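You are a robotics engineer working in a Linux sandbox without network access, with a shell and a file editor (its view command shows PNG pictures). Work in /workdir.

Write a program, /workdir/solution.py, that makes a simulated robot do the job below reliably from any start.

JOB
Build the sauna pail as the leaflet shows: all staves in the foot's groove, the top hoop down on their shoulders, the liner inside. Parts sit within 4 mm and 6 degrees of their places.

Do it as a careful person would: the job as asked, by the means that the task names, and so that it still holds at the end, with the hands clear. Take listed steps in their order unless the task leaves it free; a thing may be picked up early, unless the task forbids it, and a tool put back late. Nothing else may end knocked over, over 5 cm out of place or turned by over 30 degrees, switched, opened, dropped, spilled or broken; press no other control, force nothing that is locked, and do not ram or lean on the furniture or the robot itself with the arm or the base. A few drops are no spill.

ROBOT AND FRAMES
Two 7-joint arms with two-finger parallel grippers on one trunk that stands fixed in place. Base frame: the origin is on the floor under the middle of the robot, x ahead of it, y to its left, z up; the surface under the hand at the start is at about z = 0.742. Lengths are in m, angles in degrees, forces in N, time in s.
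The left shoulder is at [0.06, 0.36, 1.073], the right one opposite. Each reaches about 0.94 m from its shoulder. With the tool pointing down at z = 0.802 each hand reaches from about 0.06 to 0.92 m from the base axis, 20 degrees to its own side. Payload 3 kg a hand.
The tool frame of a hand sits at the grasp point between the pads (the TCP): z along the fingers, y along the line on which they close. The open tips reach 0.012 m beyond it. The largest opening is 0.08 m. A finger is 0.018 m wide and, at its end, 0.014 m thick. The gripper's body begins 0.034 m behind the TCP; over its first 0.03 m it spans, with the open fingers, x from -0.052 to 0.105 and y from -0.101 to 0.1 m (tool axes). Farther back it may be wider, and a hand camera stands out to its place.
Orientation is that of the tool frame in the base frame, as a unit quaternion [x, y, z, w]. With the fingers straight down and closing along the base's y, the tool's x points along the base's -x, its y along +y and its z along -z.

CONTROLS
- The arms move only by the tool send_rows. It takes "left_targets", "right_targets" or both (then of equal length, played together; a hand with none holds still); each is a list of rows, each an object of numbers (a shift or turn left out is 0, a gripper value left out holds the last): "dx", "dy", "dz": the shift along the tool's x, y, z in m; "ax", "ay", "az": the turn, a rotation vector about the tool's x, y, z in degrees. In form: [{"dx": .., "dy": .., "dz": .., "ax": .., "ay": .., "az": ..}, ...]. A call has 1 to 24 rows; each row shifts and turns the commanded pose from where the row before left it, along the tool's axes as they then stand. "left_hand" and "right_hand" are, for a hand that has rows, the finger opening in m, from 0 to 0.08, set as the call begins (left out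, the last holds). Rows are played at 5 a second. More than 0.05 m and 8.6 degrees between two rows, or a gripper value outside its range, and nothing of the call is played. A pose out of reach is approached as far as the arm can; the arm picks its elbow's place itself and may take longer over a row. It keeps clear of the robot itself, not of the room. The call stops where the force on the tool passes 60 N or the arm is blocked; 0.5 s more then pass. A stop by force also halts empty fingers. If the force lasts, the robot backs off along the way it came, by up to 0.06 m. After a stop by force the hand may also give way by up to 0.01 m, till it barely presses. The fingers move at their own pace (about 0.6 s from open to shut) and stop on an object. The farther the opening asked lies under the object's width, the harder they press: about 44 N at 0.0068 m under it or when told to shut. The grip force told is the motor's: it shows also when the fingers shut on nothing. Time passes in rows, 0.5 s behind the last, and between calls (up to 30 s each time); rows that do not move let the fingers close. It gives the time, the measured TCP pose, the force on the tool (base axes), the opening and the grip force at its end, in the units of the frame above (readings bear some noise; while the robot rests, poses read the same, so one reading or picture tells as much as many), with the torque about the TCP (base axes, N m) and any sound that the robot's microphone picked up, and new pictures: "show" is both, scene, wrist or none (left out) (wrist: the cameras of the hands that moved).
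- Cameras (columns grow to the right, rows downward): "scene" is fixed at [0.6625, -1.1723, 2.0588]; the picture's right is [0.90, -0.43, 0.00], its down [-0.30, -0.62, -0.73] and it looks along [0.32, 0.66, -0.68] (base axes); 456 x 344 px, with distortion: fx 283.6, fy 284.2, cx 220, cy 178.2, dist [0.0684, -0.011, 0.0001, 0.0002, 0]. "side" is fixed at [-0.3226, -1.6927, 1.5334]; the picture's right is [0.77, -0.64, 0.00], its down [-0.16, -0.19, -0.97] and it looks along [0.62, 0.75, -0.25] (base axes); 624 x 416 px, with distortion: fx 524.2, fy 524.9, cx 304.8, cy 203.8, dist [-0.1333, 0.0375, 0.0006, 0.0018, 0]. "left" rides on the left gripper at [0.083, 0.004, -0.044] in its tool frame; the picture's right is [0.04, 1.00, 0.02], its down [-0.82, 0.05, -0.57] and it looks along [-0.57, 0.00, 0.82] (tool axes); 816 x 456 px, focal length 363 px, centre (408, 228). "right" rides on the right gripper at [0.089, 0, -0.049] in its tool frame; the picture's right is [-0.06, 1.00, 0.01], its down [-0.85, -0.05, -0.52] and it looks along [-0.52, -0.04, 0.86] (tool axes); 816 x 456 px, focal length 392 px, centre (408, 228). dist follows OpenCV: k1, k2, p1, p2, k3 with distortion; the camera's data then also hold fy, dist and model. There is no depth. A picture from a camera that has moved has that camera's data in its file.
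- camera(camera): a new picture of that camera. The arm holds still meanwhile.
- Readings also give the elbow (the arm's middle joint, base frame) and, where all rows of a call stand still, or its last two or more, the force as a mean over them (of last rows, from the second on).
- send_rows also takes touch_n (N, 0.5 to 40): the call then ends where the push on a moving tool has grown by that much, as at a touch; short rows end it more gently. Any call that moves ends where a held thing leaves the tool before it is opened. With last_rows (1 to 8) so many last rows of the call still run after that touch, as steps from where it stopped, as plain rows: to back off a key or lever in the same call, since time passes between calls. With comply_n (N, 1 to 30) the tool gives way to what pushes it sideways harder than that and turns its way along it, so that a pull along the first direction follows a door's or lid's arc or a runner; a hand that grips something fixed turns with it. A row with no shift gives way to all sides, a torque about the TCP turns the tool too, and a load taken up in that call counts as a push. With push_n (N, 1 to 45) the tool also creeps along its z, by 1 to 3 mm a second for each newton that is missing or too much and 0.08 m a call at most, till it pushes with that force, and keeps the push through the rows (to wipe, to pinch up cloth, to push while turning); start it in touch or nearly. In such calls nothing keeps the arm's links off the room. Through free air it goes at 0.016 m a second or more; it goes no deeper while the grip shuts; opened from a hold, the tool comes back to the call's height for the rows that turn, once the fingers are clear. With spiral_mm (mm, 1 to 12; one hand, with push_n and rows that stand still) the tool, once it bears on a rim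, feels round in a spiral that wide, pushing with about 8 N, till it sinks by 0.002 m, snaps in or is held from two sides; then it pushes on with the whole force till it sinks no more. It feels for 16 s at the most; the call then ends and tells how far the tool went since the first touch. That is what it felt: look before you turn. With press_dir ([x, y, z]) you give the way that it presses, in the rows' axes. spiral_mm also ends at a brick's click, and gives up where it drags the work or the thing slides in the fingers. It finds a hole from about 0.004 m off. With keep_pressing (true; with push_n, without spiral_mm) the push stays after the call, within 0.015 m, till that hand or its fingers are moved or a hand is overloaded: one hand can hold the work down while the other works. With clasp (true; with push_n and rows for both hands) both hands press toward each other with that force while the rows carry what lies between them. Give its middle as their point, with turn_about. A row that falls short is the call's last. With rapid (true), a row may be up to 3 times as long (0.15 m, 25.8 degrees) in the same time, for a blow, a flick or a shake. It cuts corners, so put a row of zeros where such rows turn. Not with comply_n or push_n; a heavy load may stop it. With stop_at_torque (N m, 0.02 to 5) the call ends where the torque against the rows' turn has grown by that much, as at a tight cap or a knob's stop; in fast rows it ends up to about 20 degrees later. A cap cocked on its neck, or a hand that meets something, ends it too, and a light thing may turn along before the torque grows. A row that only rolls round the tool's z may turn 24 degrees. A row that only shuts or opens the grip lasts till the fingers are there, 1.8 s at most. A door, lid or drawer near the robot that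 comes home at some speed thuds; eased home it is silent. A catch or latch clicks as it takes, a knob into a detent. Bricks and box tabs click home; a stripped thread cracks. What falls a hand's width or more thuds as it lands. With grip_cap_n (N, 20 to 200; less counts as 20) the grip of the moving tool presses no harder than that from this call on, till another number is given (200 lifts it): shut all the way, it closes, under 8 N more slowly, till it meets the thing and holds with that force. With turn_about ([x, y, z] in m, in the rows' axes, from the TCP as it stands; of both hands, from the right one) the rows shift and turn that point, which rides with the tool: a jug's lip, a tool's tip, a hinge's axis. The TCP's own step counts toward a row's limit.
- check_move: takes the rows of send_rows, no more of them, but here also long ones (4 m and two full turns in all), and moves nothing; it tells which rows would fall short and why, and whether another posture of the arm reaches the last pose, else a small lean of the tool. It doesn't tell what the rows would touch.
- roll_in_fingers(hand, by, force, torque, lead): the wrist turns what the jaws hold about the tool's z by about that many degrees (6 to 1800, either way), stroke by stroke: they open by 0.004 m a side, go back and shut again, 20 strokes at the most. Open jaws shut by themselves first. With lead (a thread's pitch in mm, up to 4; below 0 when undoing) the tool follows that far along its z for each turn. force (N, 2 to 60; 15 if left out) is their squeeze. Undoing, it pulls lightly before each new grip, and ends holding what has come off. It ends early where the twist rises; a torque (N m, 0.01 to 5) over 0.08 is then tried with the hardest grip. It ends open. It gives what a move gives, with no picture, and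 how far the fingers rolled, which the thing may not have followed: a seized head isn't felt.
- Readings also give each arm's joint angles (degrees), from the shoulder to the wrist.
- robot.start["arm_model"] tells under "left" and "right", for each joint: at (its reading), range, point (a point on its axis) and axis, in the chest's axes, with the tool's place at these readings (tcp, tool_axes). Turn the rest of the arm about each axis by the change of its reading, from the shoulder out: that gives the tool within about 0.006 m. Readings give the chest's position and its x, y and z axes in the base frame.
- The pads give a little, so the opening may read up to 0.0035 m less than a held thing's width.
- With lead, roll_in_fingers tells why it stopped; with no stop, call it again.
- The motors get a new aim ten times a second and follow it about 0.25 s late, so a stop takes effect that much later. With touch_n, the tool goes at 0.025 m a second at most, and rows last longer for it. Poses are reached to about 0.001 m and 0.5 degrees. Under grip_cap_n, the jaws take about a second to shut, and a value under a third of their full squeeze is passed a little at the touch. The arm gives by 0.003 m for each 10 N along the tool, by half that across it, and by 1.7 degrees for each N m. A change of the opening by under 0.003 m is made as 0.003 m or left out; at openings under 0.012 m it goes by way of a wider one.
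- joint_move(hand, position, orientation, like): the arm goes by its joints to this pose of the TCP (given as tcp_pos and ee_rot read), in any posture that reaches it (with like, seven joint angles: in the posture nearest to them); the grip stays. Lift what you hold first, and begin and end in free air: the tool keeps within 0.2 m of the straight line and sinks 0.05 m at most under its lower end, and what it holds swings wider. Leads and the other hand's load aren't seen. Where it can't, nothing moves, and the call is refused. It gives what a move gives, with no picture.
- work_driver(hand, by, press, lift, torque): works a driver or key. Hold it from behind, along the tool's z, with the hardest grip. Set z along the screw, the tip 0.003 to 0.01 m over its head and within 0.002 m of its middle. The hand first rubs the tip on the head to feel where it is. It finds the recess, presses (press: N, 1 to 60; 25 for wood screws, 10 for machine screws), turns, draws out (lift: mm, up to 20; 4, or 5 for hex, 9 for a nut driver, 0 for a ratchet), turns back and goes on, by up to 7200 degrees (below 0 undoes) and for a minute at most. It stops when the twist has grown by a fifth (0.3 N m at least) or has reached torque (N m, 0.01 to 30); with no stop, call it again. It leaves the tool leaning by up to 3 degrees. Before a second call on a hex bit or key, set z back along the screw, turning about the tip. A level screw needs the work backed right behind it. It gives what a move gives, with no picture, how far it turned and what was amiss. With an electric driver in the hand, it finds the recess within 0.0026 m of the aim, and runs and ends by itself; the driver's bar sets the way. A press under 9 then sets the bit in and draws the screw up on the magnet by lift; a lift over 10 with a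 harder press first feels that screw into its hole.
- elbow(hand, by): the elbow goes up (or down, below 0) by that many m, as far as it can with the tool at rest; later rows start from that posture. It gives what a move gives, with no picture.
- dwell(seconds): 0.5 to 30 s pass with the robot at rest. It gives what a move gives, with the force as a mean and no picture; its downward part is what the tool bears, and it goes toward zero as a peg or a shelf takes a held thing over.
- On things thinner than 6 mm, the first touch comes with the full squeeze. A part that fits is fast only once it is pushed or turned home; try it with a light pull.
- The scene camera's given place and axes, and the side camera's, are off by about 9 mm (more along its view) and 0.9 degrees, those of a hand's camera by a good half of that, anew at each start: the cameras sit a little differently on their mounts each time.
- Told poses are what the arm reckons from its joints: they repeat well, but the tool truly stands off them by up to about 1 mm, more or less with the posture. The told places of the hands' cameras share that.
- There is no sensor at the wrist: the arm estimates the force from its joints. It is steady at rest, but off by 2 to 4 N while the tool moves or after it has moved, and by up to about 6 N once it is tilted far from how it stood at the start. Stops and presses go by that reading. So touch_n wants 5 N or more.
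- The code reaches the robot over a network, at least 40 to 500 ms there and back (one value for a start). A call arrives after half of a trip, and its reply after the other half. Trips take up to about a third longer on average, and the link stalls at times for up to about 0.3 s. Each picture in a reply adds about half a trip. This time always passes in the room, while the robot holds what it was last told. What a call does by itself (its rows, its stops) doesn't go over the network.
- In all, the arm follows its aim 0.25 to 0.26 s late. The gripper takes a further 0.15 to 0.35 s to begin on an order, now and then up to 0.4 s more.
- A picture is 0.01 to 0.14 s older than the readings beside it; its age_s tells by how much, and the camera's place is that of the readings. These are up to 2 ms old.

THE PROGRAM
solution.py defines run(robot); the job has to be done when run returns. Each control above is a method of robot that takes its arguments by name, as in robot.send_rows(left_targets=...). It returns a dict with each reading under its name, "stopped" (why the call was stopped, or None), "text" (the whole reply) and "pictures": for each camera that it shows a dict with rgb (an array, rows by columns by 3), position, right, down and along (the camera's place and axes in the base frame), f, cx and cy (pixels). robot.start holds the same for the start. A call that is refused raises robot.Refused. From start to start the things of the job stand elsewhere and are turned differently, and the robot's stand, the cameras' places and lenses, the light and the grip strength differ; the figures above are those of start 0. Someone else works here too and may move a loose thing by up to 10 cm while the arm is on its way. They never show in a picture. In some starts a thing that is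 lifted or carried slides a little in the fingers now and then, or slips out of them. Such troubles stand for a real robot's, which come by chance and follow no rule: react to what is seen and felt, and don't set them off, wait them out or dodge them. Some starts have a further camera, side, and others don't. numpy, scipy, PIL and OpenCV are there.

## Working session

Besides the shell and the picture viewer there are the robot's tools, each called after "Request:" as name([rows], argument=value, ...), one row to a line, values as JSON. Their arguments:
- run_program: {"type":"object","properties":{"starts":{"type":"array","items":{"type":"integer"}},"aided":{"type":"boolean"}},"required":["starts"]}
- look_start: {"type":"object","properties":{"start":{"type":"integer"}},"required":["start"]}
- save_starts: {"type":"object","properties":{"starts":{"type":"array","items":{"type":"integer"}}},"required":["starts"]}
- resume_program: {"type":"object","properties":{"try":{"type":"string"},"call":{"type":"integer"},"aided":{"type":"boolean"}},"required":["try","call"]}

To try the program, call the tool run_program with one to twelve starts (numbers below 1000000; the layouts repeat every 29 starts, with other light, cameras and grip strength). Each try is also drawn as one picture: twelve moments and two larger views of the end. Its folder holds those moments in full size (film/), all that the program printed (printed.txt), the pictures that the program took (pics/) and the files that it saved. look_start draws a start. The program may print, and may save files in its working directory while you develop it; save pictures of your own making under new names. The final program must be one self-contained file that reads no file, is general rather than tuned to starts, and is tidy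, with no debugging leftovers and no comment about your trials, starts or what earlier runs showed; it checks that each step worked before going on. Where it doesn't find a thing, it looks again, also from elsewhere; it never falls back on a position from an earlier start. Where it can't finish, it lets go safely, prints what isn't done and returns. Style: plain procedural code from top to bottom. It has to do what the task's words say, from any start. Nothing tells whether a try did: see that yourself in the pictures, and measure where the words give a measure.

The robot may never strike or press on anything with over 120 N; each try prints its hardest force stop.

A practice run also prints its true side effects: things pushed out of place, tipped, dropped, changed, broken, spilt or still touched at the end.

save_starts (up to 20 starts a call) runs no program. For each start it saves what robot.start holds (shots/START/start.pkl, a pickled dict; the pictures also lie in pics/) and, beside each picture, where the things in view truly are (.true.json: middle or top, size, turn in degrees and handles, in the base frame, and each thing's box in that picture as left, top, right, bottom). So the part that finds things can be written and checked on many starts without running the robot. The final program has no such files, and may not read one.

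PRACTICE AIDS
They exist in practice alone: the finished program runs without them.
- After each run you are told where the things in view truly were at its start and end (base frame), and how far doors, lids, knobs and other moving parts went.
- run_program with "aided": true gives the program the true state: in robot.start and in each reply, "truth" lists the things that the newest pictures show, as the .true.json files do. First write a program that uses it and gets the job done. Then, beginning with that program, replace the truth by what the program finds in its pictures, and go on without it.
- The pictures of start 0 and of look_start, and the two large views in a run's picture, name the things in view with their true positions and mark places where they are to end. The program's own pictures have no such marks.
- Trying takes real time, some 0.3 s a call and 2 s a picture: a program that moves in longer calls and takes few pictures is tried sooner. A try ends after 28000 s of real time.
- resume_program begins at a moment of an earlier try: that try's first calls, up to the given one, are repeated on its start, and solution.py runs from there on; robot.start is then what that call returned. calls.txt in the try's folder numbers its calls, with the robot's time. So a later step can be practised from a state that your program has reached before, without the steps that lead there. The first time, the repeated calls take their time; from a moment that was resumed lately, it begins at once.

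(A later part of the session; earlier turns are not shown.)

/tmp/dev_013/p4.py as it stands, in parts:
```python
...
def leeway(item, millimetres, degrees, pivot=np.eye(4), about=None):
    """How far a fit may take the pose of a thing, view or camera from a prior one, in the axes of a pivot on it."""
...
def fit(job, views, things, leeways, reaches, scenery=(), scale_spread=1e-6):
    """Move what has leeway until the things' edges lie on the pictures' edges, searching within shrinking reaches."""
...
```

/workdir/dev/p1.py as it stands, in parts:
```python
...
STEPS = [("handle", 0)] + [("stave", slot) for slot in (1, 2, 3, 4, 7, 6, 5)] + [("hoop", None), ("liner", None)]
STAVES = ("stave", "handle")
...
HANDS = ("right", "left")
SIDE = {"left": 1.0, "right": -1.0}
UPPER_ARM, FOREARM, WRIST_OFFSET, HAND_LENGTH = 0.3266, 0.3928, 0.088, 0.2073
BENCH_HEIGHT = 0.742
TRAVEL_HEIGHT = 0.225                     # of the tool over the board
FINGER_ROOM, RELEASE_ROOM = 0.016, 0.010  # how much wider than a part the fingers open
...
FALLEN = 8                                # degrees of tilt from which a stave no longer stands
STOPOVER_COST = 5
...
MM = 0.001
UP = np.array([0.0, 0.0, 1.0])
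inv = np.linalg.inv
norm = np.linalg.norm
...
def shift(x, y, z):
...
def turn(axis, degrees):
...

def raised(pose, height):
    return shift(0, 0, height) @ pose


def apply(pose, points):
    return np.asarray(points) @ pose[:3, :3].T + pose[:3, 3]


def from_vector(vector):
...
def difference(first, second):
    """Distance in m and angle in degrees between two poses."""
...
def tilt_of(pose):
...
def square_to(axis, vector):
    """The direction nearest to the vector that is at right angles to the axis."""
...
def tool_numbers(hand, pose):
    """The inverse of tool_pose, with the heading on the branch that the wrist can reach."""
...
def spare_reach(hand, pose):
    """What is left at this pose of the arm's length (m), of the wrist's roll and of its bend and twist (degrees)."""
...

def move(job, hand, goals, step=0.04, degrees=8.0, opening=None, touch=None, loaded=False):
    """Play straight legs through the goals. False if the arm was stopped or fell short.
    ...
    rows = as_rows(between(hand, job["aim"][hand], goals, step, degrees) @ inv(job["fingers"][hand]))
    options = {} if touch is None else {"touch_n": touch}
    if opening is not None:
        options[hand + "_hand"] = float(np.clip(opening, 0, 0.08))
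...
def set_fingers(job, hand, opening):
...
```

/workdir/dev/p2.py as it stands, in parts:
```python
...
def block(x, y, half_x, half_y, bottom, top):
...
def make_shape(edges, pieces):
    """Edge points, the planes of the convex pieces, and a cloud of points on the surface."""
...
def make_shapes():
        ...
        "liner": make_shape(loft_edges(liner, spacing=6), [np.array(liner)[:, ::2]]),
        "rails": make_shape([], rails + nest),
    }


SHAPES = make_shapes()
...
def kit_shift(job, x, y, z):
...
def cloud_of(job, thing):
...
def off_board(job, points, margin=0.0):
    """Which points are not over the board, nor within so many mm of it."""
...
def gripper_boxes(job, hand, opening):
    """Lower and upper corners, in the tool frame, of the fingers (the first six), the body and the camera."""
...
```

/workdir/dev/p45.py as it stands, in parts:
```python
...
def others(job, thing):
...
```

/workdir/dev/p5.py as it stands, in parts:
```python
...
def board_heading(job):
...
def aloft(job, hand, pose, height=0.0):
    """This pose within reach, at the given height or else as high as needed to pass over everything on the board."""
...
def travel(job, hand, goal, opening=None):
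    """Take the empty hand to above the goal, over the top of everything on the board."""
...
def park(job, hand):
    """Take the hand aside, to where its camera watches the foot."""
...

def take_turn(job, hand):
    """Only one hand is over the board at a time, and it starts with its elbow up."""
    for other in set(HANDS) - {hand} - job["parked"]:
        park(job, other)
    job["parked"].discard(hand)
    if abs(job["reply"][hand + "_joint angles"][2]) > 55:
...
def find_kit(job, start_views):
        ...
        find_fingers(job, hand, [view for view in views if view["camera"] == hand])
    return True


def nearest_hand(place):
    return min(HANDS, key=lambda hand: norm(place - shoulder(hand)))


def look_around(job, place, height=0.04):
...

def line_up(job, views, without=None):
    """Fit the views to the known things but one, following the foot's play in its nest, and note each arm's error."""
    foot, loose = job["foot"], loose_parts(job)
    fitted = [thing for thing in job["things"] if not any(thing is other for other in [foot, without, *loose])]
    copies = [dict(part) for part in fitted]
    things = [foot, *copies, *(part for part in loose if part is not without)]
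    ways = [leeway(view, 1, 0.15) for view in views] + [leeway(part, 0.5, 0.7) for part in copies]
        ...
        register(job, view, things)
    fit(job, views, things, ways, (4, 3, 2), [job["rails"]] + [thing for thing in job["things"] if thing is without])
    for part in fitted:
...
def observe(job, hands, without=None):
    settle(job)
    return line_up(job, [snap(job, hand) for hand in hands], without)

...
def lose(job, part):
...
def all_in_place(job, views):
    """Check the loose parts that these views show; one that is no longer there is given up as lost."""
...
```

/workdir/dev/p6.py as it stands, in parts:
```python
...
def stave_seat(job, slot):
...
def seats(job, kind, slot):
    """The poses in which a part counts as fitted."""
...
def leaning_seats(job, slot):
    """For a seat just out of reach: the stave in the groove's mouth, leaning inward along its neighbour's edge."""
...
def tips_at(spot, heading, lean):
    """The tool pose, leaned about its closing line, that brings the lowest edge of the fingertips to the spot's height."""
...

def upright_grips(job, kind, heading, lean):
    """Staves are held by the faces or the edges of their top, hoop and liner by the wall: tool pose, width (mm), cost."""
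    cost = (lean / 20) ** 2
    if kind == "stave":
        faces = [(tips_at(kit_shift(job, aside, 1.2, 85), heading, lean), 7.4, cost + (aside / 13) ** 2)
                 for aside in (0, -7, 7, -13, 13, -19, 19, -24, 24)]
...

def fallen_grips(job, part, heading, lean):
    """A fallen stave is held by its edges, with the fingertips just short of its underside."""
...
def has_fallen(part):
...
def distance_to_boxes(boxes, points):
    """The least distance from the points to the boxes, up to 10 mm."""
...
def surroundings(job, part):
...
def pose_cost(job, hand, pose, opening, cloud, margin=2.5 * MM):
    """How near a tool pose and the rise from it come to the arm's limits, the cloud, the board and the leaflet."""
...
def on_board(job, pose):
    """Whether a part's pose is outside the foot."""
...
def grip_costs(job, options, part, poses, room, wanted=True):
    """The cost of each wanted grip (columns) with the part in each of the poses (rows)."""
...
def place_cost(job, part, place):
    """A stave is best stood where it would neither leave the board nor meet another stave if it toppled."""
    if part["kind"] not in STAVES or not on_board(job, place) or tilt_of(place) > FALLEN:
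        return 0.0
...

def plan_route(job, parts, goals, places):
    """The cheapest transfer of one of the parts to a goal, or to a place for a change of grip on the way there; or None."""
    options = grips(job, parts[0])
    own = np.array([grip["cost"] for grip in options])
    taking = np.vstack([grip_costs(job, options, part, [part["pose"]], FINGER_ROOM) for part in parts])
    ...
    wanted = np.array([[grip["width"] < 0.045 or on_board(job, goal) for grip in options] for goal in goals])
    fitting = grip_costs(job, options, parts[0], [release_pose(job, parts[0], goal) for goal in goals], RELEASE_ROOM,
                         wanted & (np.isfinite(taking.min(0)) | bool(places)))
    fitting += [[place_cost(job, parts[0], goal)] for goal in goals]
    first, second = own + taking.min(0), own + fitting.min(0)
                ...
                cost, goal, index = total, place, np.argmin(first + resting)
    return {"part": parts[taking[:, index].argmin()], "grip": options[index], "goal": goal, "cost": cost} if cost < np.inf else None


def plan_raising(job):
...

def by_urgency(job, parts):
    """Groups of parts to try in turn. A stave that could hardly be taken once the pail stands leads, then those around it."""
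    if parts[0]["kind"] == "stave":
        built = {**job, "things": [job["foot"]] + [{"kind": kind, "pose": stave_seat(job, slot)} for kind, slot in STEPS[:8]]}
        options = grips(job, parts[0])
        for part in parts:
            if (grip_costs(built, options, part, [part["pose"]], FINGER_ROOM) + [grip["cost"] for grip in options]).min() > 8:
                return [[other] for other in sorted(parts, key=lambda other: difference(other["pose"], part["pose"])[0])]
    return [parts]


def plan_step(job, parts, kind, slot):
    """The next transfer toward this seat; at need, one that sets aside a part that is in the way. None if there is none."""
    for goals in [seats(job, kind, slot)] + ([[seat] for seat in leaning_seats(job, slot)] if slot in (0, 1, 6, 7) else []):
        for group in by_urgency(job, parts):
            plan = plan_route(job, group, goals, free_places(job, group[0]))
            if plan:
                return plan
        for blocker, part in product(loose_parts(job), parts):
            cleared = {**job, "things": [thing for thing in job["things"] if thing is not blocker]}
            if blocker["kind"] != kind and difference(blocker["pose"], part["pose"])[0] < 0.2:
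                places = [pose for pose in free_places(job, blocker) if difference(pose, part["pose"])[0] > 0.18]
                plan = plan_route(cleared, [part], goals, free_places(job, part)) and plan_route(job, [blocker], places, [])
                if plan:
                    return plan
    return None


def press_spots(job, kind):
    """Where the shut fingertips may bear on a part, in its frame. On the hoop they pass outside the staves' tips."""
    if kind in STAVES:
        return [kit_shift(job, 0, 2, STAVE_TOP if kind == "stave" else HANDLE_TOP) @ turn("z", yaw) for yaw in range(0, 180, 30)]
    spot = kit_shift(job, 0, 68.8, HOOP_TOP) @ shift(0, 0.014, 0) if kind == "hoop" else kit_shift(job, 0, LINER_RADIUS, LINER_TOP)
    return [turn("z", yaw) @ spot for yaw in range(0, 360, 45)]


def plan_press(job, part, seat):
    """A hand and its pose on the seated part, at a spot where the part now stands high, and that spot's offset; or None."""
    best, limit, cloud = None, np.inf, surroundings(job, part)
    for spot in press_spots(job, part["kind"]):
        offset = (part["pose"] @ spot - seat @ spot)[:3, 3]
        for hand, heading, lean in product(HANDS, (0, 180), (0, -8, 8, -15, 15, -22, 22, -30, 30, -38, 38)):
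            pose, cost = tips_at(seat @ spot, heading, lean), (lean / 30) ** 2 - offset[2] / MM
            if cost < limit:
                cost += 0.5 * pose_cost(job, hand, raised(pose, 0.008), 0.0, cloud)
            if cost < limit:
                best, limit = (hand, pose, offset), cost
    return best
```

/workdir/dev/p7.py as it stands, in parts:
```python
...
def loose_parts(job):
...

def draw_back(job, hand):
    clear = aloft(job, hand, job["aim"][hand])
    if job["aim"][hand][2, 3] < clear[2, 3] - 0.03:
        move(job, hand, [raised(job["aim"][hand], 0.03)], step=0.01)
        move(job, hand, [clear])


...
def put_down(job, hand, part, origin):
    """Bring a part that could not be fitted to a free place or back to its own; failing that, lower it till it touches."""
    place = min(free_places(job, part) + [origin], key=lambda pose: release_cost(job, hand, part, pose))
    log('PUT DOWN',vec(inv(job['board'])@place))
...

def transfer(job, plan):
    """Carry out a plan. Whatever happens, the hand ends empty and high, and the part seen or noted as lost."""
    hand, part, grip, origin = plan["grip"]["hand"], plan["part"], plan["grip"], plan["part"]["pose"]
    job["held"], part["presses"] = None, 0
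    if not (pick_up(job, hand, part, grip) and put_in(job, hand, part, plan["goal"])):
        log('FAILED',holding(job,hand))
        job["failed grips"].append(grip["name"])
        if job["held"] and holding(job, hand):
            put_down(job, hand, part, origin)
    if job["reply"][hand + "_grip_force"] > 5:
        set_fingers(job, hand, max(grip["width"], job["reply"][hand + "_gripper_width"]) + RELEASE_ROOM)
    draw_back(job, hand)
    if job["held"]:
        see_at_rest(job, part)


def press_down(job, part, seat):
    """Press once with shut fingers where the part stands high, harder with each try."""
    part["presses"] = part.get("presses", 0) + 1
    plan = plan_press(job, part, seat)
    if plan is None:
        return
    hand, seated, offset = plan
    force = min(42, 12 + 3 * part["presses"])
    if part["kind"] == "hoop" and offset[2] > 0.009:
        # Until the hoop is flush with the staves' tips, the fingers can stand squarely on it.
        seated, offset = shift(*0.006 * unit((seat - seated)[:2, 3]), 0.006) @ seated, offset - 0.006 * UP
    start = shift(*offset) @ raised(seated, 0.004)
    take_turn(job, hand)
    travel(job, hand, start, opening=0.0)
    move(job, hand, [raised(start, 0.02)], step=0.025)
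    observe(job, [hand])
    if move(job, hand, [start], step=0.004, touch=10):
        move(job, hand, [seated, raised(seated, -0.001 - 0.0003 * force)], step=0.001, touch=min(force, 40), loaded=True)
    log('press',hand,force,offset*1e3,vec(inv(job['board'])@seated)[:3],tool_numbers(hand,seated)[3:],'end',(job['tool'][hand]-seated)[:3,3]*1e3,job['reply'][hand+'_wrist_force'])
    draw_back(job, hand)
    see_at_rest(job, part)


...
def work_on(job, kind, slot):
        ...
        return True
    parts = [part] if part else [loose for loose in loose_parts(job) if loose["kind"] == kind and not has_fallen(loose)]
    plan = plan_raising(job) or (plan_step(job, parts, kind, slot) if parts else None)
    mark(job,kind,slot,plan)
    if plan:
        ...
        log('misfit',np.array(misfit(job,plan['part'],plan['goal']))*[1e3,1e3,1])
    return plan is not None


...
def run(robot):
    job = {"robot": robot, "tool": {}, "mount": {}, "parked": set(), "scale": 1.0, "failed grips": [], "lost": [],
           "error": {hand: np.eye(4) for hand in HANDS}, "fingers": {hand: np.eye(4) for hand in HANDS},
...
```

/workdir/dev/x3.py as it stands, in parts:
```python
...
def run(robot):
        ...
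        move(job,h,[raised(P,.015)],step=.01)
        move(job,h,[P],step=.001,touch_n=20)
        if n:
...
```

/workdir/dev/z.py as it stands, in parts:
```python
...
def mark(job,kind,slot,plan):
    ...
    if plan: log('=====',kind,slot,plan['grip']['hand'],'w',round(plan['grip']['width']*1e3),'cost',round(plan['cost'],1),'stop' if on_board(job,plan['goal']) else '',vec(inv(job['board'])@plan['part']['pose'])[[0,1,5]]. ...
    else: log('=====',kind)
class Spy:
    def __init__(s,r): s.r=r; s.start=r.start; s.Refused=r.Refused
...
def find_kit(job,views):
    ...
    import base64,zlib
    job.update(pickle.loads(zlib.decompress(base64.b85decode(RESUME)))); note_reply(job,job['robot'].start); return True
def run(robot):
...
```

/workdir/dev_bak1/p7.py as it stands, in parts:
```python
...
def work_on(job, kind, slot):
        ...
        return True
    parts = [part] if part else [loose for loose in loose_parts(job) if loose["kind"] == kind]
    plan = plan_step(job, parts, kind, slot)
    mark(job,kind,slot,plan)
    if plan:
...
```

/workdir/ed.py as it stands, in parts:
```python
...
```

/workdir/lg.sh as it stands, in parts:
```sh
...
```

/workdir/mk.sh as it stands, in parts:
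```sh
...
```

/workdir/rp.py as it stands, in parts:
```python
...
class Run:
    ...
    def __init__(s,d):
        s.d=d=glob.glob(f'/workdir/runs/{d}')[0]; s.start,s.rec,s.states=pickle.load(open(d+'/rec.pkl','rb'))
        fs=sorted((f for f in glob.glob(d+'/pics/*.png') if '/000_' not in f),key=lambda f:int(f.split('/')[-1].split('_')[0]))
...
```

```bash
cd /workdir
cat > /tmp/e.py <<'E'
import sys; sys.path.insert(0,'/workdir')
from ed import *
sub('p2','''        "rails": make_shape([], rails + nest),
''','''        "rails": make_shape([], rails + nest),
        "hand": make_shape([], hand),
''','''    return {
        "pads"''','''    hand = [block(0, 0, 38, 110, -130, -28), block(26, 0, 85, 45, -100, -22), block(0, 0, 60, 60, -260, -130)]
    hand += [block(0, 48 * side, 14, 22, -34, 15) for side in (-1, 1)]
    return {
        "pads"''')
sub('p1','''def raised(pose, height):
    return shift(0, 0, height) @ pose
''','''def raised(pose, height):
    return shift(0, 0, height) @ pose


def drawn_back(pose, distance):
    """A tool pose moved as steeply upward as the pads can slide along what lies between them."""
    return shift(*distance * square_to(pose[:3, 1], UP)) @ pose
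''','''def move(job, hand, goals, step=0.04, degrees=8.0, opening=None, touch=None, loaded=False):''','''def move(job, hand, goals, step=0.04, degrees=8.0, opening=None, loaded=False, **options):''',
'''    options = {} if touch is None else {"touch_n": touch}
''','', 'SIDE = {"left": 1.0, "right": -1.0}\n','SIDE = {"left": 1.0, "right": -1.0}\nOTHER = {"left": "right", "right": "left"}\n')
sub('p7','touch=','touch_n=')
sub('p5','''    for other in set(HANDS) - {hand} - job["parked"]:
        park(job, other)
''','''    if OTHER[hand] not in job["parked"] and not job["held"]:
        park(job, OTHER[hand])
''','Only one hand is over the board at a time, and it starts with its elbow up.','But for a handover, only one hand is over the board at a time. It starts with its elbow up.')
sub('p6','def upright_grips(job, kind, heading, lean):','def top_grips(job, part, heading, lean):','    cost = (lean / 20) ** 2\n    if kind == "stave":\n        faces','    kind, cost = part["kind"], (lean / 20) ** 2\n    if kind == "stave":\n        faces')
fn('p6','fallen_grips','''
def side_grips(job, part, heading, lean):
    """A fallen stave is held by its long edges, with the fingertips just short of its underside."""
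    upper = np.sign(part["pose"][2, 1])
    spots = {z: kit_shift(job, 0, -3.9 * upper, z) @ turn("x", -90 * upper) for z in range(15, 76, 10)}
    return [(tips_at(spot, heading + 90, lean), 57.5, ((z - 47) / 20) ** 2 + (lean / 15) ** 2) for z, spot in spots.items()]
''')
fn('p6','grips','''
def grips(job, part, family=top_grips, hands=HANDS):
    """Ways to hold a part: the hand, the tool's pose in the part's frame, the held width and a cost."""
    leans = (0, -8, 8, -15, 15, -20, 20, -25, 25, -30, 30, -35, 35, -42, 42, -50, 50, -58, 58)
    own, options = job["scale"] * SHAPES[part["kind"]]["cloud"], []
    for hand, heading, lean in product(hands, (0, 180), leans):
        for index, (pose, width, cost) in enumerate(family(job, part, heading, lean)):
            name = (part["kind"], hand, heading, width, lean, index)
            cost += sum(1.0 * (failed == name) + 0.5 * (failed[:4] == name[:4]) for failed in job["failed grips"])
            if distance_to_boxes(gripper_boxes(job, hand, 0.0)[6:], apply(inv(pose), own)) > 5 * MM:
                options.append({"hand": hand, "pose": pose, "width": width * MM * job["scale"], "name": name, "cost": cost})
    return options
''')
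fn('p6','free_places','''
def taking_costs(job, options, part, pose):
    return grip_costs(job, options, part, [pose], FINGER_ROOM)[0] + [grip["cost"] for grip in options]


def free_places(job, part):
    """Upright poses on the board with room to set the part down."""
    tree = cKDTree(surroundings(job, part)[:, :2])
    if part["kind"] in STAVES:
        spots, yaws = [(0, -125), (60, -125), (220, -110), (230, -20), (300, -90), (300, 0)], range(0, 360, 45)
    else:
        spots, yaws = product((250, 290), (-85, -20, 40)), (0, 22)
    spots = sorted({(side * x, y) for x, y in spots for side in (-1, 1)}, key=norm)
    poses = [job["board"] @ kit_shift(job, x, y, 0) @ turn("z", yaw) for x, y in spots for yaw in yaws]
    return [pose for pose in poses if tree.query(cloud_of(job, {**part, "pose": pose})[:, :2])[0].min() > 0.012]
''')
sub('p6',' or not on_board(job, place) or tilt_of(place) > FALLEN:',' or not on_board(job, place):',
'def plan_route(job, parts, goals, places):','def plan_route(job, parts, goals, places, hands=HANDS):','''    options = grips(job, parts[0])
    own = np''','''    options = grips(job, parts[0], top_grips, hands)
    own = np''','''                         wanted & (np.isfinite(taking.min(0)) | bool(places)))
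''','''                         wanted)
''','RELEASE_ROOM,\n                         wanted)','RELEASE_ROOM, wanted)')
fn('p6','plan_raising','''
def without(job, thing, *added):
    """The job with a scene that is only imagined."""
    return {**job, "things": [other for other in job["things"] if other is not thing] + list(added)}


def offers(job, part, hand):
    """Poses between the arms in which a stave, held from its upper side, points its top up toward the other hand."""
    upper, middle = np.sign(part["pose"][2, 1]), shift(0.62, 0, job["board"][2, 3] + 0.29)
    facing = turn("z", 90 - 90 * upper * SIDE[hand]) @ kit_shift(job, 0, 0, -50)
    return [middle @ turn("z", yaw) @ turn("x", SIDE[hand] * tilt) @ facing for yaw in (0, -20, 20, -40, 40) for tilt in (45, 35, 55)]


def plan_handover(job, part, goals, places):
    """A transfer that begins with the other hand lifting a fallen stave by its edges and offering it; or None."""
    options, plans = grips(job, part, side_grips), []
    costs = taking_costs(job, options, part, part["pose"])
    for index in np.argsort(costs):
        grip, cost = options[index], costs[index] + STOPOVER_COST
        if cost >= min([40] + [plan["cost"] - 2 for plan in plans]):
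            break
        poses = offers(job, part, grip["hand"])
        offering = grip_costs(job, [grip], part, poses, FINGER_ROOM)[:, 0]
        if np.isfinite(offering.min()):
            offered = {**part, "pose": poses[offering.argmin()]}
            scene = without(job, part, offered, {"kind": "hand", "pose": offered["pose"] @ grip["pose"]})
            plan = plan_route(scene, [offered], goals, places, [OTHER[grip["hand"]]])
            if plan:
                cost += offering.min() + plan["cost"]
                plans.append({**plan, "part": part, "first grip": grip, "offer": offered["pose"], "cost": cost})
    return cheapest(plans)


def cheapest(plans):
    return min(filter(None, plans), key=lambda plan: plan["cost"], default=None)


def plan_transfer(job, parts, goals, places):
    handover = plan_handover(job, parts[0], goals, places) if has_fallen(parts[0]) else None
    return cheapest([plan_route(job, parts, goals, places), handover])
''')
fn('p6','by_urgency','''
def by_urgency(job, parts):
    """Groups of parts to try in turn: fallen staves, one that could hardly be taken once the pail stands, those around it."""
    fallen = [[part] for part in sorted(filter(has_fallen, parts), key=lambda part: -cloud_of(job, part)[:, 2].mean())]
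    standing = [part for part in parts if not has_fallen(part)]
    built = {**job, "things": [job["foot"]] + [{"kind": kind, "pose": stave_seat(job, slot)} for kind, slot in STEPS[:8]]}
    options = grips(job, standing[0]) if standing else []
    for part in standing:
        if part["kind"] == "stave" and taking_costs(built, options, part, part["pose"]).min() > 8:
            return fallen + [[other] for other in sorted(standing, key=lambda other: difference(other["pose"], part["pose"])[0])]
    return fallen + [standing] if standing else fallen
''')
fn('p6','plan_step','''
def plan_step(job, parts, kind, slot):
    """The next transfer toward this seat; at need, one that sets aside a part that is in the way. None if there is none."""
    groups = by_urgency(job, parts)
    for goals in [seats(job, kind, slot)] + ([[seat] for seat in leaning_seats(job, slot)] if slot in (0, 1, 6, 7) else []):
        for group in groups:
            plan = plan_transfer(job, group, goals, free_places(job, group[0]))
            if plan:
                return plan
        for blocker, part in product(loose_parts(job), parts):
            if blocker["kind"] != kind and difference(blocker["pose"], part["pose"])[0] < 0.2:
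                places = [pose for pose in free_places(job, blocker) if difference(pose, part["pose"])[0] > 0.18]
                if plan_transfer(without(job, blocker), [part], goals, free_places(job, part)):
                    plan = plan_transfer(job, [blocker], places, [])
                    if plan:
                        return plan
    return None


def plan_drag(job, part):
    """A way to slide a lying stave, under the shut fingertips, to where a hand fits around it; or None."""
    if abs(part["pose"][2, 1]) < 0.8:
        return None
    spot = (part["pose"] @ kit_shift(job, 0, 4.9 * np.sign(part["pose"][2, 1]), 50))[:3, 3]
    cloud, options, plans = surroundings(job, part), grips(job, part, side_grips), []
    options = [grip for grip in options if grip["cost"] < 4]
    tools = [(hand, tips_at(shift(*spot), board_heading(job) + heading, lean), (lean / 15) ** 2)
             for hand, heading, lean in product(HANDS, range(0, 360, 30), (0, -15, 15, -30, 30))]
    tree, own = cKDTree(cloud), cloud_of(job, part) + 0.005 * UP
    for angle in (0, 15, 30, 60, 90, 120, 150, 165, 180, 195, 210, 240, 270, 300, 330, 345):
        direction, costs = apply(turn("z", angle), square_to(UP, part["pose"][:3, 2])), np.zeros(len(tools))
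        ways = np.outer(np.arange(0, 0.25, 0.015), direction)
        touching = [np.isfinite(tree.query(own + way, distance_upper_bound=3 * MM)[0]).sum() for way in ways]
        for way, count in zip(ways, touching):
            for index in np.flatnonzero(np.isfinite(costs)):
                hand, pose, cost = tools[index]
                costs[index] = max(costs[index], cost + pose_cost(job, hand, shift(*way) @ pose, 0.0, cloud))
            if count > touching[0] + 3 or off_board(job, spot + way, -20) > off_board(job, spot, -20) or costs.min() == np.inf:
                break
            cost = costs.min() + taking_costs(job, options, part, shift(*way) @ part["pose"]).min()
            if cost < np.inf and way.any():
                hand, pose, _ = tools[costs.argmin()]
                cost += 15 * norm(way) + 5 * abs(np.sin(np.radians(angle)))
                plans.append({"part": part, "hand": hand, "pose": pose, "way": way, "cost": cost})
    return cheapest(plans)
''')
# ---- p7
fn('p7','pick_up','''
def take_hold(job, part, grip):
    """Grip the part, looking twice on the way whether it is still there."""
    hand, grasp = grip["hand"], part["pose"] @ grip["pose"]
    take_turn(job, hand)
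    travel(job, hand, drawn_back(grasp, 0.08), opening=grip["width"] + FINGER_ROOM)
    views = observe(job, [hand])
    if not all_in_place(job, views) or not move(job, hand, [drawn_back(grasp, way) for way in (0.08, 0.035)], step=0.025):
        return False
    views += observe(job, [hand])
    if not all_in_place(job, views[1:]):
        return False
    room = (0.7, 0.7) if has_fallen(part) else ((0.7, 0.7, 0.3), (0.1, 0.1, 0.7))
    fit(job, views, [part], [leeway(part, *room)], (4, 3, 2), others(job, part))
    true(job,part,'before grasp')
    grasp = part["pose"] @ grip["pose"]
    move(job, hand, [grasp], step=0.005, touch_n=8)
    if difference(job["tool"][hand], grasp)[0] < 0.004:
        hold = inv(job["tool"][hand]) @ part["pose"]
        hold[1, 3] = inv(grip["pose"])[1, 3]
        if abs(set_fingers(job, hand, 0.0) - grip["width"]) < 0.004 and holding(job, hand):
            job["held"], part["hold"] = part, hold
            return True
    lose(job, part)
    return False


def let_go(job, grip):
    hand = grip["hand"]
    if job["reply"][hand + "_grip_force"] > 5:
        set_fingers(job, hand, max(grip["width"], job["reply"][hand + "_gripper_width"]) + RELEASE_ROOM)
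    draw_back(job, hand)


def hand_over(job, plan):
    """Offer the held stave and let the other hand take it. Whichever hand is left empty goes aside."""
    part, giver = plan["part"], plan["first grip"]["hand"]
    if not (carry(job, giver, part, plan["offer"]) and bear(job, giver, part, [plan["offer"] @ inv(part["hold"])])
            and see_held(job, giver, part)):
        return False
    taken = take_hold(job, part, plan["grip"])
    grip = plan["first grip"] if taken else plan["grip"]
    set_fingers(job, grip["hand"], grip["width"] + FINGER_ROOM)
    move(job, grip["hand"], [job["aim"][grip["hand"]] @ shift(0, 0, -0.08)], step=0.01)
    park(job, grip["hand"])
    return taken
''')
fn('p7','draw_back','''
def draw_back(job, hand):
    if job["aim"][hand][2, 3] < aloft(job, hand, job["aim"][hand])[2, 3] - 0.03:
        move(job, hand, [drawn_back(job["aim"][hand], 0.03)], step=0.01)
        move(job, hand, [aloft(job, hand, job["aim"][hand])])
''')
sub('p7','free_places(job, part) + [origin], key','[origin] + free_places(job, part), key','to a free place or back to its own','back to its place or to a free one','"lost": [],','"lost": [], "held": None,')
fn('p7','transfer','''
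def transfer(job, plan):
    """Carry out a plan. Whatever happens, the hands end empty and high, and the part seen or noted as lost."""
    part, grip, origin = plan["part"], plan.get("first grip", plan["grip"]), plan["part"]["pose"]
    part["presses"] = 0
    going = take_hold(job, part, grip) and bear(job, grip["hand"], part, [drawn_back(job["aim"][grip["hand"]], 0.03)], step=0.01)
    if going and "offer" in plan:
        going = hand_over(job, plan)
        grip = plan["grip"] if going else grip
    if not (going and put_in(job, grip["hand"], part, plan["goal"])):
        log('FAILED',holding(job,grip['hand']))
        job["failed grips"].append(grip["name"])
        if job["held"] and holding(job, grip["hand"]):
            put_down(job, grip["hand"], part, origin)
    let_go(job, grip)
    if job["held"]:
        job["held"] = None
        see_at_rest(job, part)


def approach(job, hand, pose):
    """Bring the shut fingertips to just above a pose."""
    take_turn(job, hand)
    travel(job, hand, pose, opening=0.0)
    move(job, hand, [raised(pose, 0.02)], step=0.025)
    return observe(job, [hand])


def drag(job, plan):
    hand, part = plan["hand"], plan["part"]
    if all_in_place(job, approach(job, hand, plan["pose"])):
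        move(job, hand, [raised(plan["pose"], -0.008)], step=0.002, touch_n=7, loaded=True)
        start = job["aim"][hand]
        move(job, hand, 3 * [start] + [shift(*plan["way"]) @ start], step=0.005, push_n=9, loaded=True)
        part["pose"] = shift(*(job["tool"][hand] - start)[:2, 3], 0) @ part["pose"]
        lose(job, part)
    draw_back(job, hand)
''')
sub('p7','''    take_turn(job, hand)
    travel(job, hand, start, opening=0.0)
    move(job, hand, [raised(start, 0.02)], step=0.025)
    observe(job, [hand])
''','''    approach(job, hand, start)
''','''loose["kind"] == kind and not has_fallen(loose)]
    plan = plan_raising(job) or (plan_step(job, parts, kind, slot) if parts else None)
''','''loose["kind"] == kind]
    plan = plan_step(job, parts, kind, slot)
''','''    return plan is not None
''','''        return True
    plan = cheapest(plan_drag(job, part) for part in filter(has_fallen, parts))
    if plan:
        log('DRAG',plan['hand'],plan['way']@job['board'][:3,:3]*1e3,round(plan['cost'],1),tool_numbers(plan['hand'],plan['pose']))
        drag(job, plan)
    return plan is not None
''')
sub('p5','without=None','ignored=None','is without','is ignored','is not without','is not ignored','[foot, without, *loose]','[foot, ignored, *loose]','for hand in hands], without)','for hand in hands], ignored)')
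sub('z',"    else: log('=====',kind)","    else: log('=====',kind)\n    if plan and 'offer' in plan: g=plan['first grip']; log('  HANDOVER',g['name'],plan['grip']['name'],tool_numbers(g['hand'],plan['part']['pose']@g['pose']),tool_numbers(g['hand'],plan['offer']@g['pose']),tool_numbers(plan['grip']['hand'],plan['offer']@plan['grip']['pose']))",
 "job.update(pickle.loads(zlib.decompress(base64.b85decode(RESUME))));","job.update(pickle.loads(zlib.decompress(base64.b85decode(RESUME))),held=None);")
E
python3 /tmp/e.py; sh mk.sh; cat > t23.py <<'E'
from rp import *
job=pickle.load(open('/tmp/j.pkl','rb'))
def show(job,p):
    if not p: return print('none')
    if 'way' in p: return print('drag',p['hand'],p['way']@job['board'][:3,:3]*1e3,round(p['cost'],1),tool_numbers(p['hand'],p['pose']))
    print(p['grip']['name'],round(p['cost'],1),vec(inv(job['board'])@p['goal']).round())
    if 'offer' in p: g=p['first grip']; print('  ',g['name'],tool_numbers(g['hand'],p['part']['pose']@g['pose']),tool_numbers(g['hand'],p['offer']@g['pose']),tool_numbers(p['grip']['hand'],p['offer']@p['grip']['pose']),spare_reach(g['hand'],p['offer']@g['pose']),spare_reach(p['grip']['hand'],p['offer']@p['grip']['pose']))
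for part in filter(has_fallen,job['things']):
    t0=time.time(); show(job,plan_transfer(job,[part],seats(job,'stave',1),free_places(job,part))); print(time.time()-t0)
    t0=time.time(); show(job,plan_drag(job,part)); print(time.time()-t0)
E
python3 t23.py
```

```text
none
0.8288440704345703
drag right [-44.07  -9.09   0.01] 0.7 [  0.69  -0.11   0.77 -14.52  -0.    -0.  ]
14.512445449829102
('stave', 'right', 0, 7.4, -8, 5) 13.1 [ 49.  49.   4.  -0.   0. 135.]
   ('stave', 'left', 0, 57.5, -15, 4) [   0.66   -0.16    0.76 -112.07  -14.21    5.2 ] [  0.62   0.     1.04 -90.   -60.     0.  ] [  0.64  -0.04   1.07 183.32  44.68   8.88] (0.17441485701729365, 81.24327287944266, 54.90024486109188) (0.13915296180148895, 14.131340560435206, 64.19399618217534)
7.664023160934448
none
3.4308977127075195
```

```bash
cd /workdir && python3 rs.py 014_start2 159
```

```text
(no output)
```

Request:
resume_program(try="014_start2", call=159, aided=true)

```text
start 2: the program ran to its end; ended at 1028 s after 309 calls; force stops 0; side effects: none; picture: runs/015_start2/film.png
truly, at the start (base frame, m): long handle stave middle [0.727, 0.03, 0.832], turned 75.0 degrees; pail stave middle [0.845, -0.298, 0.798], turned -105.0 degrees; pail stave middle [0.754, -0.277, 0.798], turned -106.0 degrees; pail stave middle [0.721, -0.253, 0.798], turned 75.0 degrees; pail stave middle [0.655, -0.249, 0.798], turned 75.0 degrees; pail stave middle [0.837, 0.007, 0.798], turned -111.0 degrees; pail stave middle [0.79, 0.013, 0.798], turned -105.0 degrees; pail stave middle [0.896, -0.02, 0.798], turned -97.0 degrees; copper top hoop middle [0.883, 0.226, 0.752], turned -123.0 degrees; black pail liner middle [0.625, -0.391, 0.796], turned -88.0 degrees
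truly, at the end (base frame, m): long handle stave middle [0.871, -0.157, 0.836], turned 75.0 degrees; pail stave middle [0.788, -0.206, 0.802], turned -15.0 degrees; pail stave middle [0.739, -0.122, 0.802], turned -104.0 degrees; pail stave middle [0.746, -0.174, 0.802], turned -60.0 degrees; pail stave middle [0.864, -0.105, 0.802], turned 120.0 degrees; pail stave middle [0.84, -0.199, 0.802], turned 30.0 degrees; pail stave middle [0.822, -0.073, 0.802], turned 166.0 degrees; pail stave middle [0.887, -0.012, 0.798], turned -142.0 degrees; copper top hoop middle [0.883, 0.226, 0.752], turned -123.0 degrees; black pail liner middle [0.625, -0.391, 0.796], turned -88.0 degrees; folded blue t-shirt middle [0.551, -0.801, 0.763], turned -103.0 degrees; folded yellow t-shirt middle [0.562, -0.8, 0.741], turned -106.0 degrees; red t-shirt middle [0.799, -0.676, 0.763], its own corners (two of the hem, then the upper outer ends) [[0.721, -0.66, 0.733], [0.793, -0.67, 0.733], [0.822, -0.783, 0.732], [0.765, -0.587, 0.732]], the middle of its top edge [0.874, -0.718, 0.736], 21% lying open
```

```bash
cd /workdir; sh lg.sh 015_start2
```

```text
#### 015_start2

[0] ===== stave 1 right w 8 cost 3.0 [-60. -134. -89.]
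[3] LOST stave [-60.39 -133.84 18.15 -6.96 -1.59 -88.59]
[3] LOST stave [-0.38 -128.94 0.43 0.3 -0.06 -90.65]
[3] FAILED False -> [206.03 17.16 136.39]
[3] ===== search
[13] rest 0.33 [0.34 106.5 ] [0.27 99.5 ] [0.35 98. ]
[13] SEARCHED [-60.39 -133.84] {'stave': 1, 'hoop': 0, 'liner': 0} [array([-51., -130., 6., -69., 54., -65.])]
[22] rest 0.4 [0.33 96.5 ] [0.3 96.5] [0.56 80.5 ]
[22] SEARCHED [-0.38 -128.94] {'stave': 0, 'hoop': 0, 'liner': 0} [array([-51., -130., 6., -69., 54., -65.]), array([4., -130., 7., -66., 76., -74.])]
[22] ===== stave 1 right w 8 cost 14.3 [4. -130. -74.]
[22] HANDOVER ('stave', 'left', 0, 57.5, -15, 4) ('stave', 'right', 0, 7.4, -8, 7) [0.66 -0.16 0.76 -111.89 -13.19 4.89] [0.62 0. 1.04 -90. -60. 0. ] [0.64 -0.04 1.07 183.32 44.68 8.88] -> [1.21 -0.61 0.24]
[67] ===== stave 2 right w 8 cost 1.0 [144. 79. 0.]
[70] LOST stave [-50.86 -129.62 6.45 -68.89 54.16 -65.27]
[70] FAILED False -> [108.6 -4.1 89.92]
[70] ===== search
[73] elbow [64.4, 49.9, -55.1, 72.6, 47.9, 77.1, 89.0]
[74] elbow [39.9, 37.4, -14.4, 75.1, 17.3, 67.0, 101.7]
[80] SEARCHED [-50.86 -129.62] {'stave': 0, 'hoop': 0, 'liner': 0} [array([-48., -131., 7., -68., 73., -72.])]
[80] ===== stave 2 right w 8 cost 1.6 [144. 79. 0.] -> [0.46 -0.66 0.47]
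[107] ===== stave 3 right w 8 cost 1.2 [132. -53. -180.] -> [0.49 0.26 0.18]
[134] ===== stave 4 right w 8 cost 0.5 [146. -15. -1.] -> [0.41 0.99 0.49]
[161] ===== stave 7 right w 59 cost 19.7 stop [144. -118. -180.] -> [1.41 0.85 0.19]
[188] ===== stave 7 left w 8 cost 11.6 [-228. -113. -135.]
[189] elbow [-137.5, 37.5, 140.4, 163.1, -11.6, 29.0, -35.3]
[190] elbow [-148.9, 33.3, 154.6, 163.2, 6.4, 28.7, -47.9]
[211] depth (0, 0) -3.3 -> [2.67 -13.18 3.83]
[217] ===== stave
[217] DRAG left [-59.85 4.27 0.03] 2.5 [0.67 -0.11 0.77 -14.52 -3.76 -14.52]
[217] elbow [-132.8, -69.1, 133.6, 45.9, 80.5, 47.5, -64.5]
[218] elbow [-143.0, -62.6, 161.1, 47.3, 53.3, 38.7, -60.6]
[224] LOST stave [-102.81 -124.31 6.9 -67.7 73.05 -71.65]
[225] SHORT left [-0.33 -0.11 5.07 0.04 0.24 0.09] [-111.7, -66.3, 134.4, 80.9, 54.9, 40.8, -6.9] [0.09 91.08 28.91]
[226] ===== search
[236] SEARCHED [-102.81 -124.31] {'stave': 0, 'hoop': 0, 'liner': 0} [array([-104., -125., 6., -68., 72., -72.])]
[236] ===== stave 6 right w 8 cost 7.8 [-104. -125. -72.]
[236] HANDOVER ('stave', 'left', 0, 57.5, -8, 2) ('stave', 'right', 180, 7.4, -25, 0) [0.7 -0.04 0.76 -108.18 -7.51 2.33] [0.62 0.02 1.03 -90. -53. 0. ] [0.62 -0.04 1.07 -10.49 41.86 -27.61] -> [0.58 0.58 0.38]
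[280] ===== stave
[289] ===== stave
[298] ===== stave
[307] ===== end
[307] OPEN [('stave', 5), ('hoop', None), ('liner', None)]
```

View /workdir/runs/015_start2/film.png

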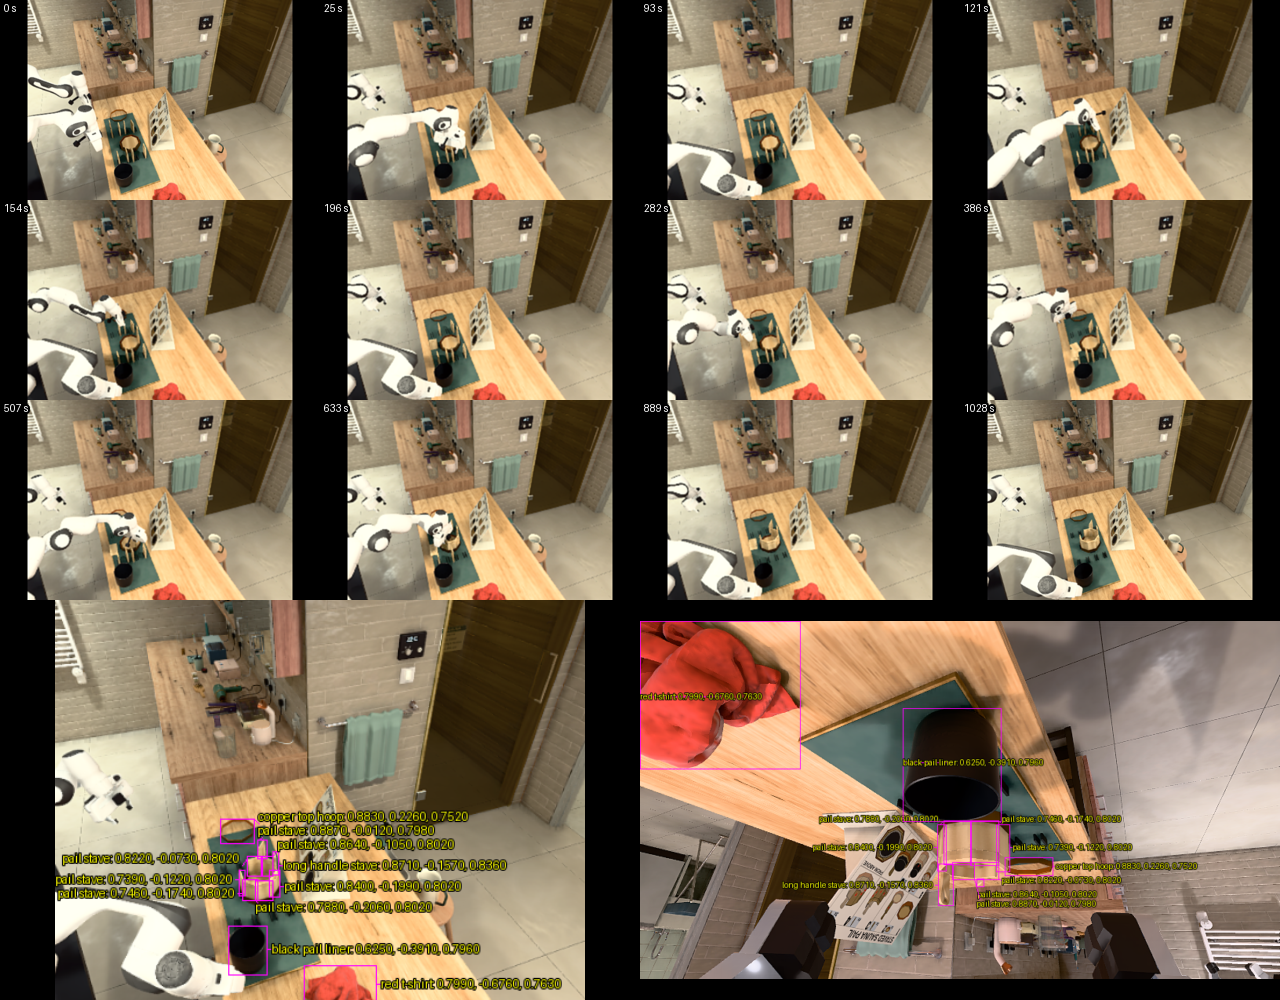

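```bash
cd /workdir
python3 - <<'E'
from rp import *
for d in ['013_start13','013_start3','013_start7','014_start7','014_start13','014_start16','014_start2']:
    try: R=Run(d)
    except Exception as e: print(d,e); continue
    for i,(n,k,r) in enumerate(R.rec):
        if n=='joint_move':
            j=i-1
            while R.rec[j][0]=='camera': j-=1
            h=k['hand']; print(d,i,h,R.rec[j][2][h+'_joint angles'],np.round(k.get('like')),r[h+'_joint angles'],r['stopped'])
E
grep -h -i -E "refus|posture" runs/01[34]*/log.txt runs/01[34]*/calls.txt | cut -c1-250 | head; cat jj.py; python3 jj.py 015_start2 left 0 70
```

```text
013_start7 69 right [-49.3, -42.4, 42.0, 155.0, 58.5, 63.7, -98.6] [-18. -42.   0. 155.  58.  64. -99.] [-19.8, -32.7, 16.1, 157.2, 41.4, 49.1, -86.7] None
014_start7 68 right [-51.4, -41.6, 41.5, 154.7, 57.6, 64.2, -99.9] [ -20.  -42.    0.  155.   58.   64. -100.] [-22.0, -32.3, 15.6, 156.9, 41.1, 50.0, -88.1] None
014_start7 211 left [80.5, 70.9, -91.5, 75.1, 53.0, 103.5, -75.7] [ 51.  71.   0.  75.  53. 104. -76.] [61.9, 36.1, -39.8, 78.4, 7.8, 86.9, -52.9] None
014_start7 244 left [79.9, 69.6, -89.7, 73.4, 51.4, 103.1, -74.7] [ 49.  70.   0.  73.  51. 103. -75.] [62.1, 37.2, -40.2, 76.7, 8.5, 87.7, -53.5] None
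014_start7 277 left [81.5, 68.4, -89.4, 77.3, 49.8, 101.2, -76.0] [ 49.  68.   0.  77.  50. 101. -76.] [63.0, 35.1, -41.1, 80.6, 7.7, 85.8, -53.9] None
014_start7 310 left [77.8, 60.6, -77.4, 72.0, 35.4, 99.6, -69.2] [ 40.  61.   0.  72.  35. 100. -69.] [59.0, 38.4, -36.1, 73.5, 3.2, 92.1, -51.6] None
014_start7 343 left [81.5, 69.4, -90.9, 77.0, 56.1, 101.1, -75.8] [ 50.  69.   0.  77.  56. 101. -76.] [59.6, 33.3, -35.9, 80.9, 8.7, 82.3, -52.6] None
014_start7 376 left [81.7, 69.7, -91.5, 77.6, 56.2, 101.3, -76.4] [ 50.  70.   0.  78.  56. 101. -76.] [60.0, 33.1, -36.4, 81.4, 8.5, 82.6, -52.7] None
014_start7 409 left [79.8, 68.7, -87.7, 73.1, 45.2, 103.3, -74.3] [ 48.  69.   0.  73.  45. 103. -74.] [63.2, 38.7, -42.0, 75.9, 6.1, 90.7, -53.7] None
014_start7 442 left [78.0, 68.9, -86.7, 69.1, 45.7, 104.7, -72.9] [ 47.  69.   0.  69.  46. 105. -73.] [61.7, 40.8, -40.6, 71.9, 6.8, 92.7, -53.5] None
014_start7 502 left [22.5, -35.2, -48.0, 151.3, -1.8, 47.5, -67.1] [-17. -35.   0. 151.  -2.  48. -67.] [-3.0, -25.7, -22.5, 150.8, 19.5, 49.7, -83.4] None
014_start7 589 left [26.6, -37.9, -52.0, 151.0, -6.6, 48.0, -63.2] [-14. -38.   0. 151.  -7.  48. -63.] [-1.5, -25.8, -24.1, 150.6, 18.7, 49.8, -82.7] None
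014_start7 628 right [28.4, -38.3, -35.2, 159.6, 0.3, 39.7, -58.4] [  1. -38.   0. 160.   0.  40. -58.] [12.2, -33.3, -17.9, 159.0, 17.8, 41.4, -71.1] None
014_start7 701 left [64.7, 81.4, -92.8, 73.6, 87.8, 90.0, 118.7] [ 51.  81.   0.  74.  88.  90. 119.] [64.7, 81.5, -92.8, 73.6, 87.8, 90.0, 118.7] None
014_start7 715 left [65.8, 81.5, -93.2, 75.0, 88.1, 89.8, 118.9] [ 52.  82.   0.  75.  88.  90. 119.] [65.9, 81.5, -93.2, 75.0, 88.1, 89.8, 118.9] None
014_start7 729 left [66.9, 80.7, -92.7, 76.0, 87.5, 89.0, 118.9] [ 52.  81.   0.  76.  88.  89. 119.] [66.9, 80.7, -92.7, 76.0, 87.5, 89.0, 118.9] None
014_start7 743 left [66.7, 83.2, -96.8, 76.0, 90.8, 92.3, 118.9] [ 55.  83.   0.  76.  91.  92. 119.] [66.7, 83.2, -96.7, 76.0, 90.8, 92.3, 118.9] None
014_start7 756 left [68.1, 81.3, -93.4, 77.7, 88.4, 88.9, 118.5] [ 54.  81.   0.  78.  88.  89. 118.] [68.1, 77.4, -89.1, 77.6, 83.7, 85.6, 118.7] None
014_start7 770 left [67.8, 81.2, -94.5, 77.4, 88.5, 90.1, 118.9] [ 53.  81.   0.  77.  88.  90. 119.] [67.8, 81.2, -94.6, 77.4, 88.5, 90.1, 118.9] None
014_start7 783 left [68.5, 83.7, -96.0, 78.4, 91.5, 90.5, 118.7] [ 58.  84.   0.  78.  92.  90. 119.] [68.7, 79.9, -91.9, 78.4, 86.9, 87.2, 118.8] None
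014_start7 797 left [68.6, 80.7, -94.0, 78.1, 88.1, 89.2, 118.9] [ 53.  81.   0.  78.  88.  89. 119.] [68.8, 80.7, -94.0, 78.2, 88.1, 89.2, 119.0] None
014_start7 810 left [69.2, 80.7, -92.9, 78.7, 87.9, 88.0, 119.0] [ 54.  81.   0.  79.  88.  88. 119.] [69.4, 80.7, -92.8, 78.7, 87.8, 88.0, 118.6] None
014_start13 269 right [-12.3, 35.9, 42.0, 79.1, -10.5, 94.7, -147.4] [  22.   36.    0.   79.  -10.   95. -147.] [8.3, 30.0, 12.8, 79.2, 3.7, 94.1, -156.6] None
014_start16 233 right [15.1, 54.6, 36.4, 52.4, -40.6, 63.9, -141.2] [  36.   55.    0.   52.  -41.   64. -141.] [23.5, 50.9, 18.5, 53.3, -24.3, 60.4, -146.2] None
014_start16 352 left [57.8, 81.8, -92.0, 63.3, 92.6, 85.5, 119.1] [ 45.  82.   0.  63.  93.  86. 119.] [-18.6, 83.1, 93.2, 63.4, -87.4, 82.6, -189.5] None
014_start16 369 right [21.8, -37.8, -36.1, 159.5, 1.2, 39.8, -63.4] [ -7. -38.   0. 160.   1.  40. -63.] [5.1, -32.6, -18.1, 158.9, 19.0, 41.6, -76.4] None
014_start16 406 left [-43.5, 86.6, 101.2, 95.3, -88.7, 84.1, -208.9] [ -37.   87.    0.   95.  -89.   84. -209.] [-43.5, 86.6, 101.1, 95.2, -88.8, 84.0, -209.0] None
014_start16 452 left [-42.3, 85.4, 103.2, 93.2, -88.0, 86.3, -208.9] [ -34.   85.    0.   93.  -88.   86. -209.] [-109.0, -82.3, 77.7, 93.0, 96.4, 94.0, 77.5] None
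014_start16 458 left [-124.4, -79.1, 79.2, 49.5, 81.1, 110.8, -53.4] [-109.  -79.    0.   50.   81.  111.  -53.] [-129.3, -90.9, 54.6, 50.1, 107.3, 121.5, -52.7] None
014_start16 464 left [-131.1, -82.6, 68.8, 43.7, 106.3, 129.1, 17.1] [-122.  -83.    0.   44.  106.  129.   17.] [-135.6, -91.0, 48.4, 45.4, 130.0, 136.2, 20.6] None
from rp import *
R=Run(sys.argv[1]); h=sys.argv[2]; last=None
for i in range(int(sys.argv[3]),int(sys.argv[4])):
    n,k,r=R.rec[i]
    if n in('camera','check_move'): continue
    j=np.array(r[h+'_joint angles'])
    if last is None or abs(j-last).max()>8:
        P=frame(Rotation.from_quat(r[h+'_ee_rot']).as_matrix(),r[h+'_tcp_pos']); t=tool_numbers(h,P)
        print(i,n[:5],len(k.get(h+'_targets',[])),t[:3],t[3:].round(),j.round().astype(int),round(r[h+'_elbow'][2],2)); last=j
0 send_ 0 [0.45 0.28 1.02] [-50. -19. -16.] [-20 -33  28 159  50  42 -78] 1.38
23 send_ 13 [ 0.66 -0.16  0.97] [-112.  -13.    5.] [ 18  57  38  57 -20  68 -65] 1.19
26 send_ 8 [ 0.66 -0.17  0.79] [-112.  -13.    5.] [ 21  72  34  56 -22  55 -68] 1.11
32 send_ 16 [0.62 0.   1.02] [-90. -60.  -0.] [-42  52  77 118  15  24 -87] 1.25
46 send_ 9 [0.62 0.07 1.08] [-91. -60.   0.] [-58  48  86 120  16  34 -85] 1.28
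47 send_ 11 [0.45 0.28 1.02] [-50. -19. -16.] [-138   37  141  163  -11   29  -36] 1.36
```

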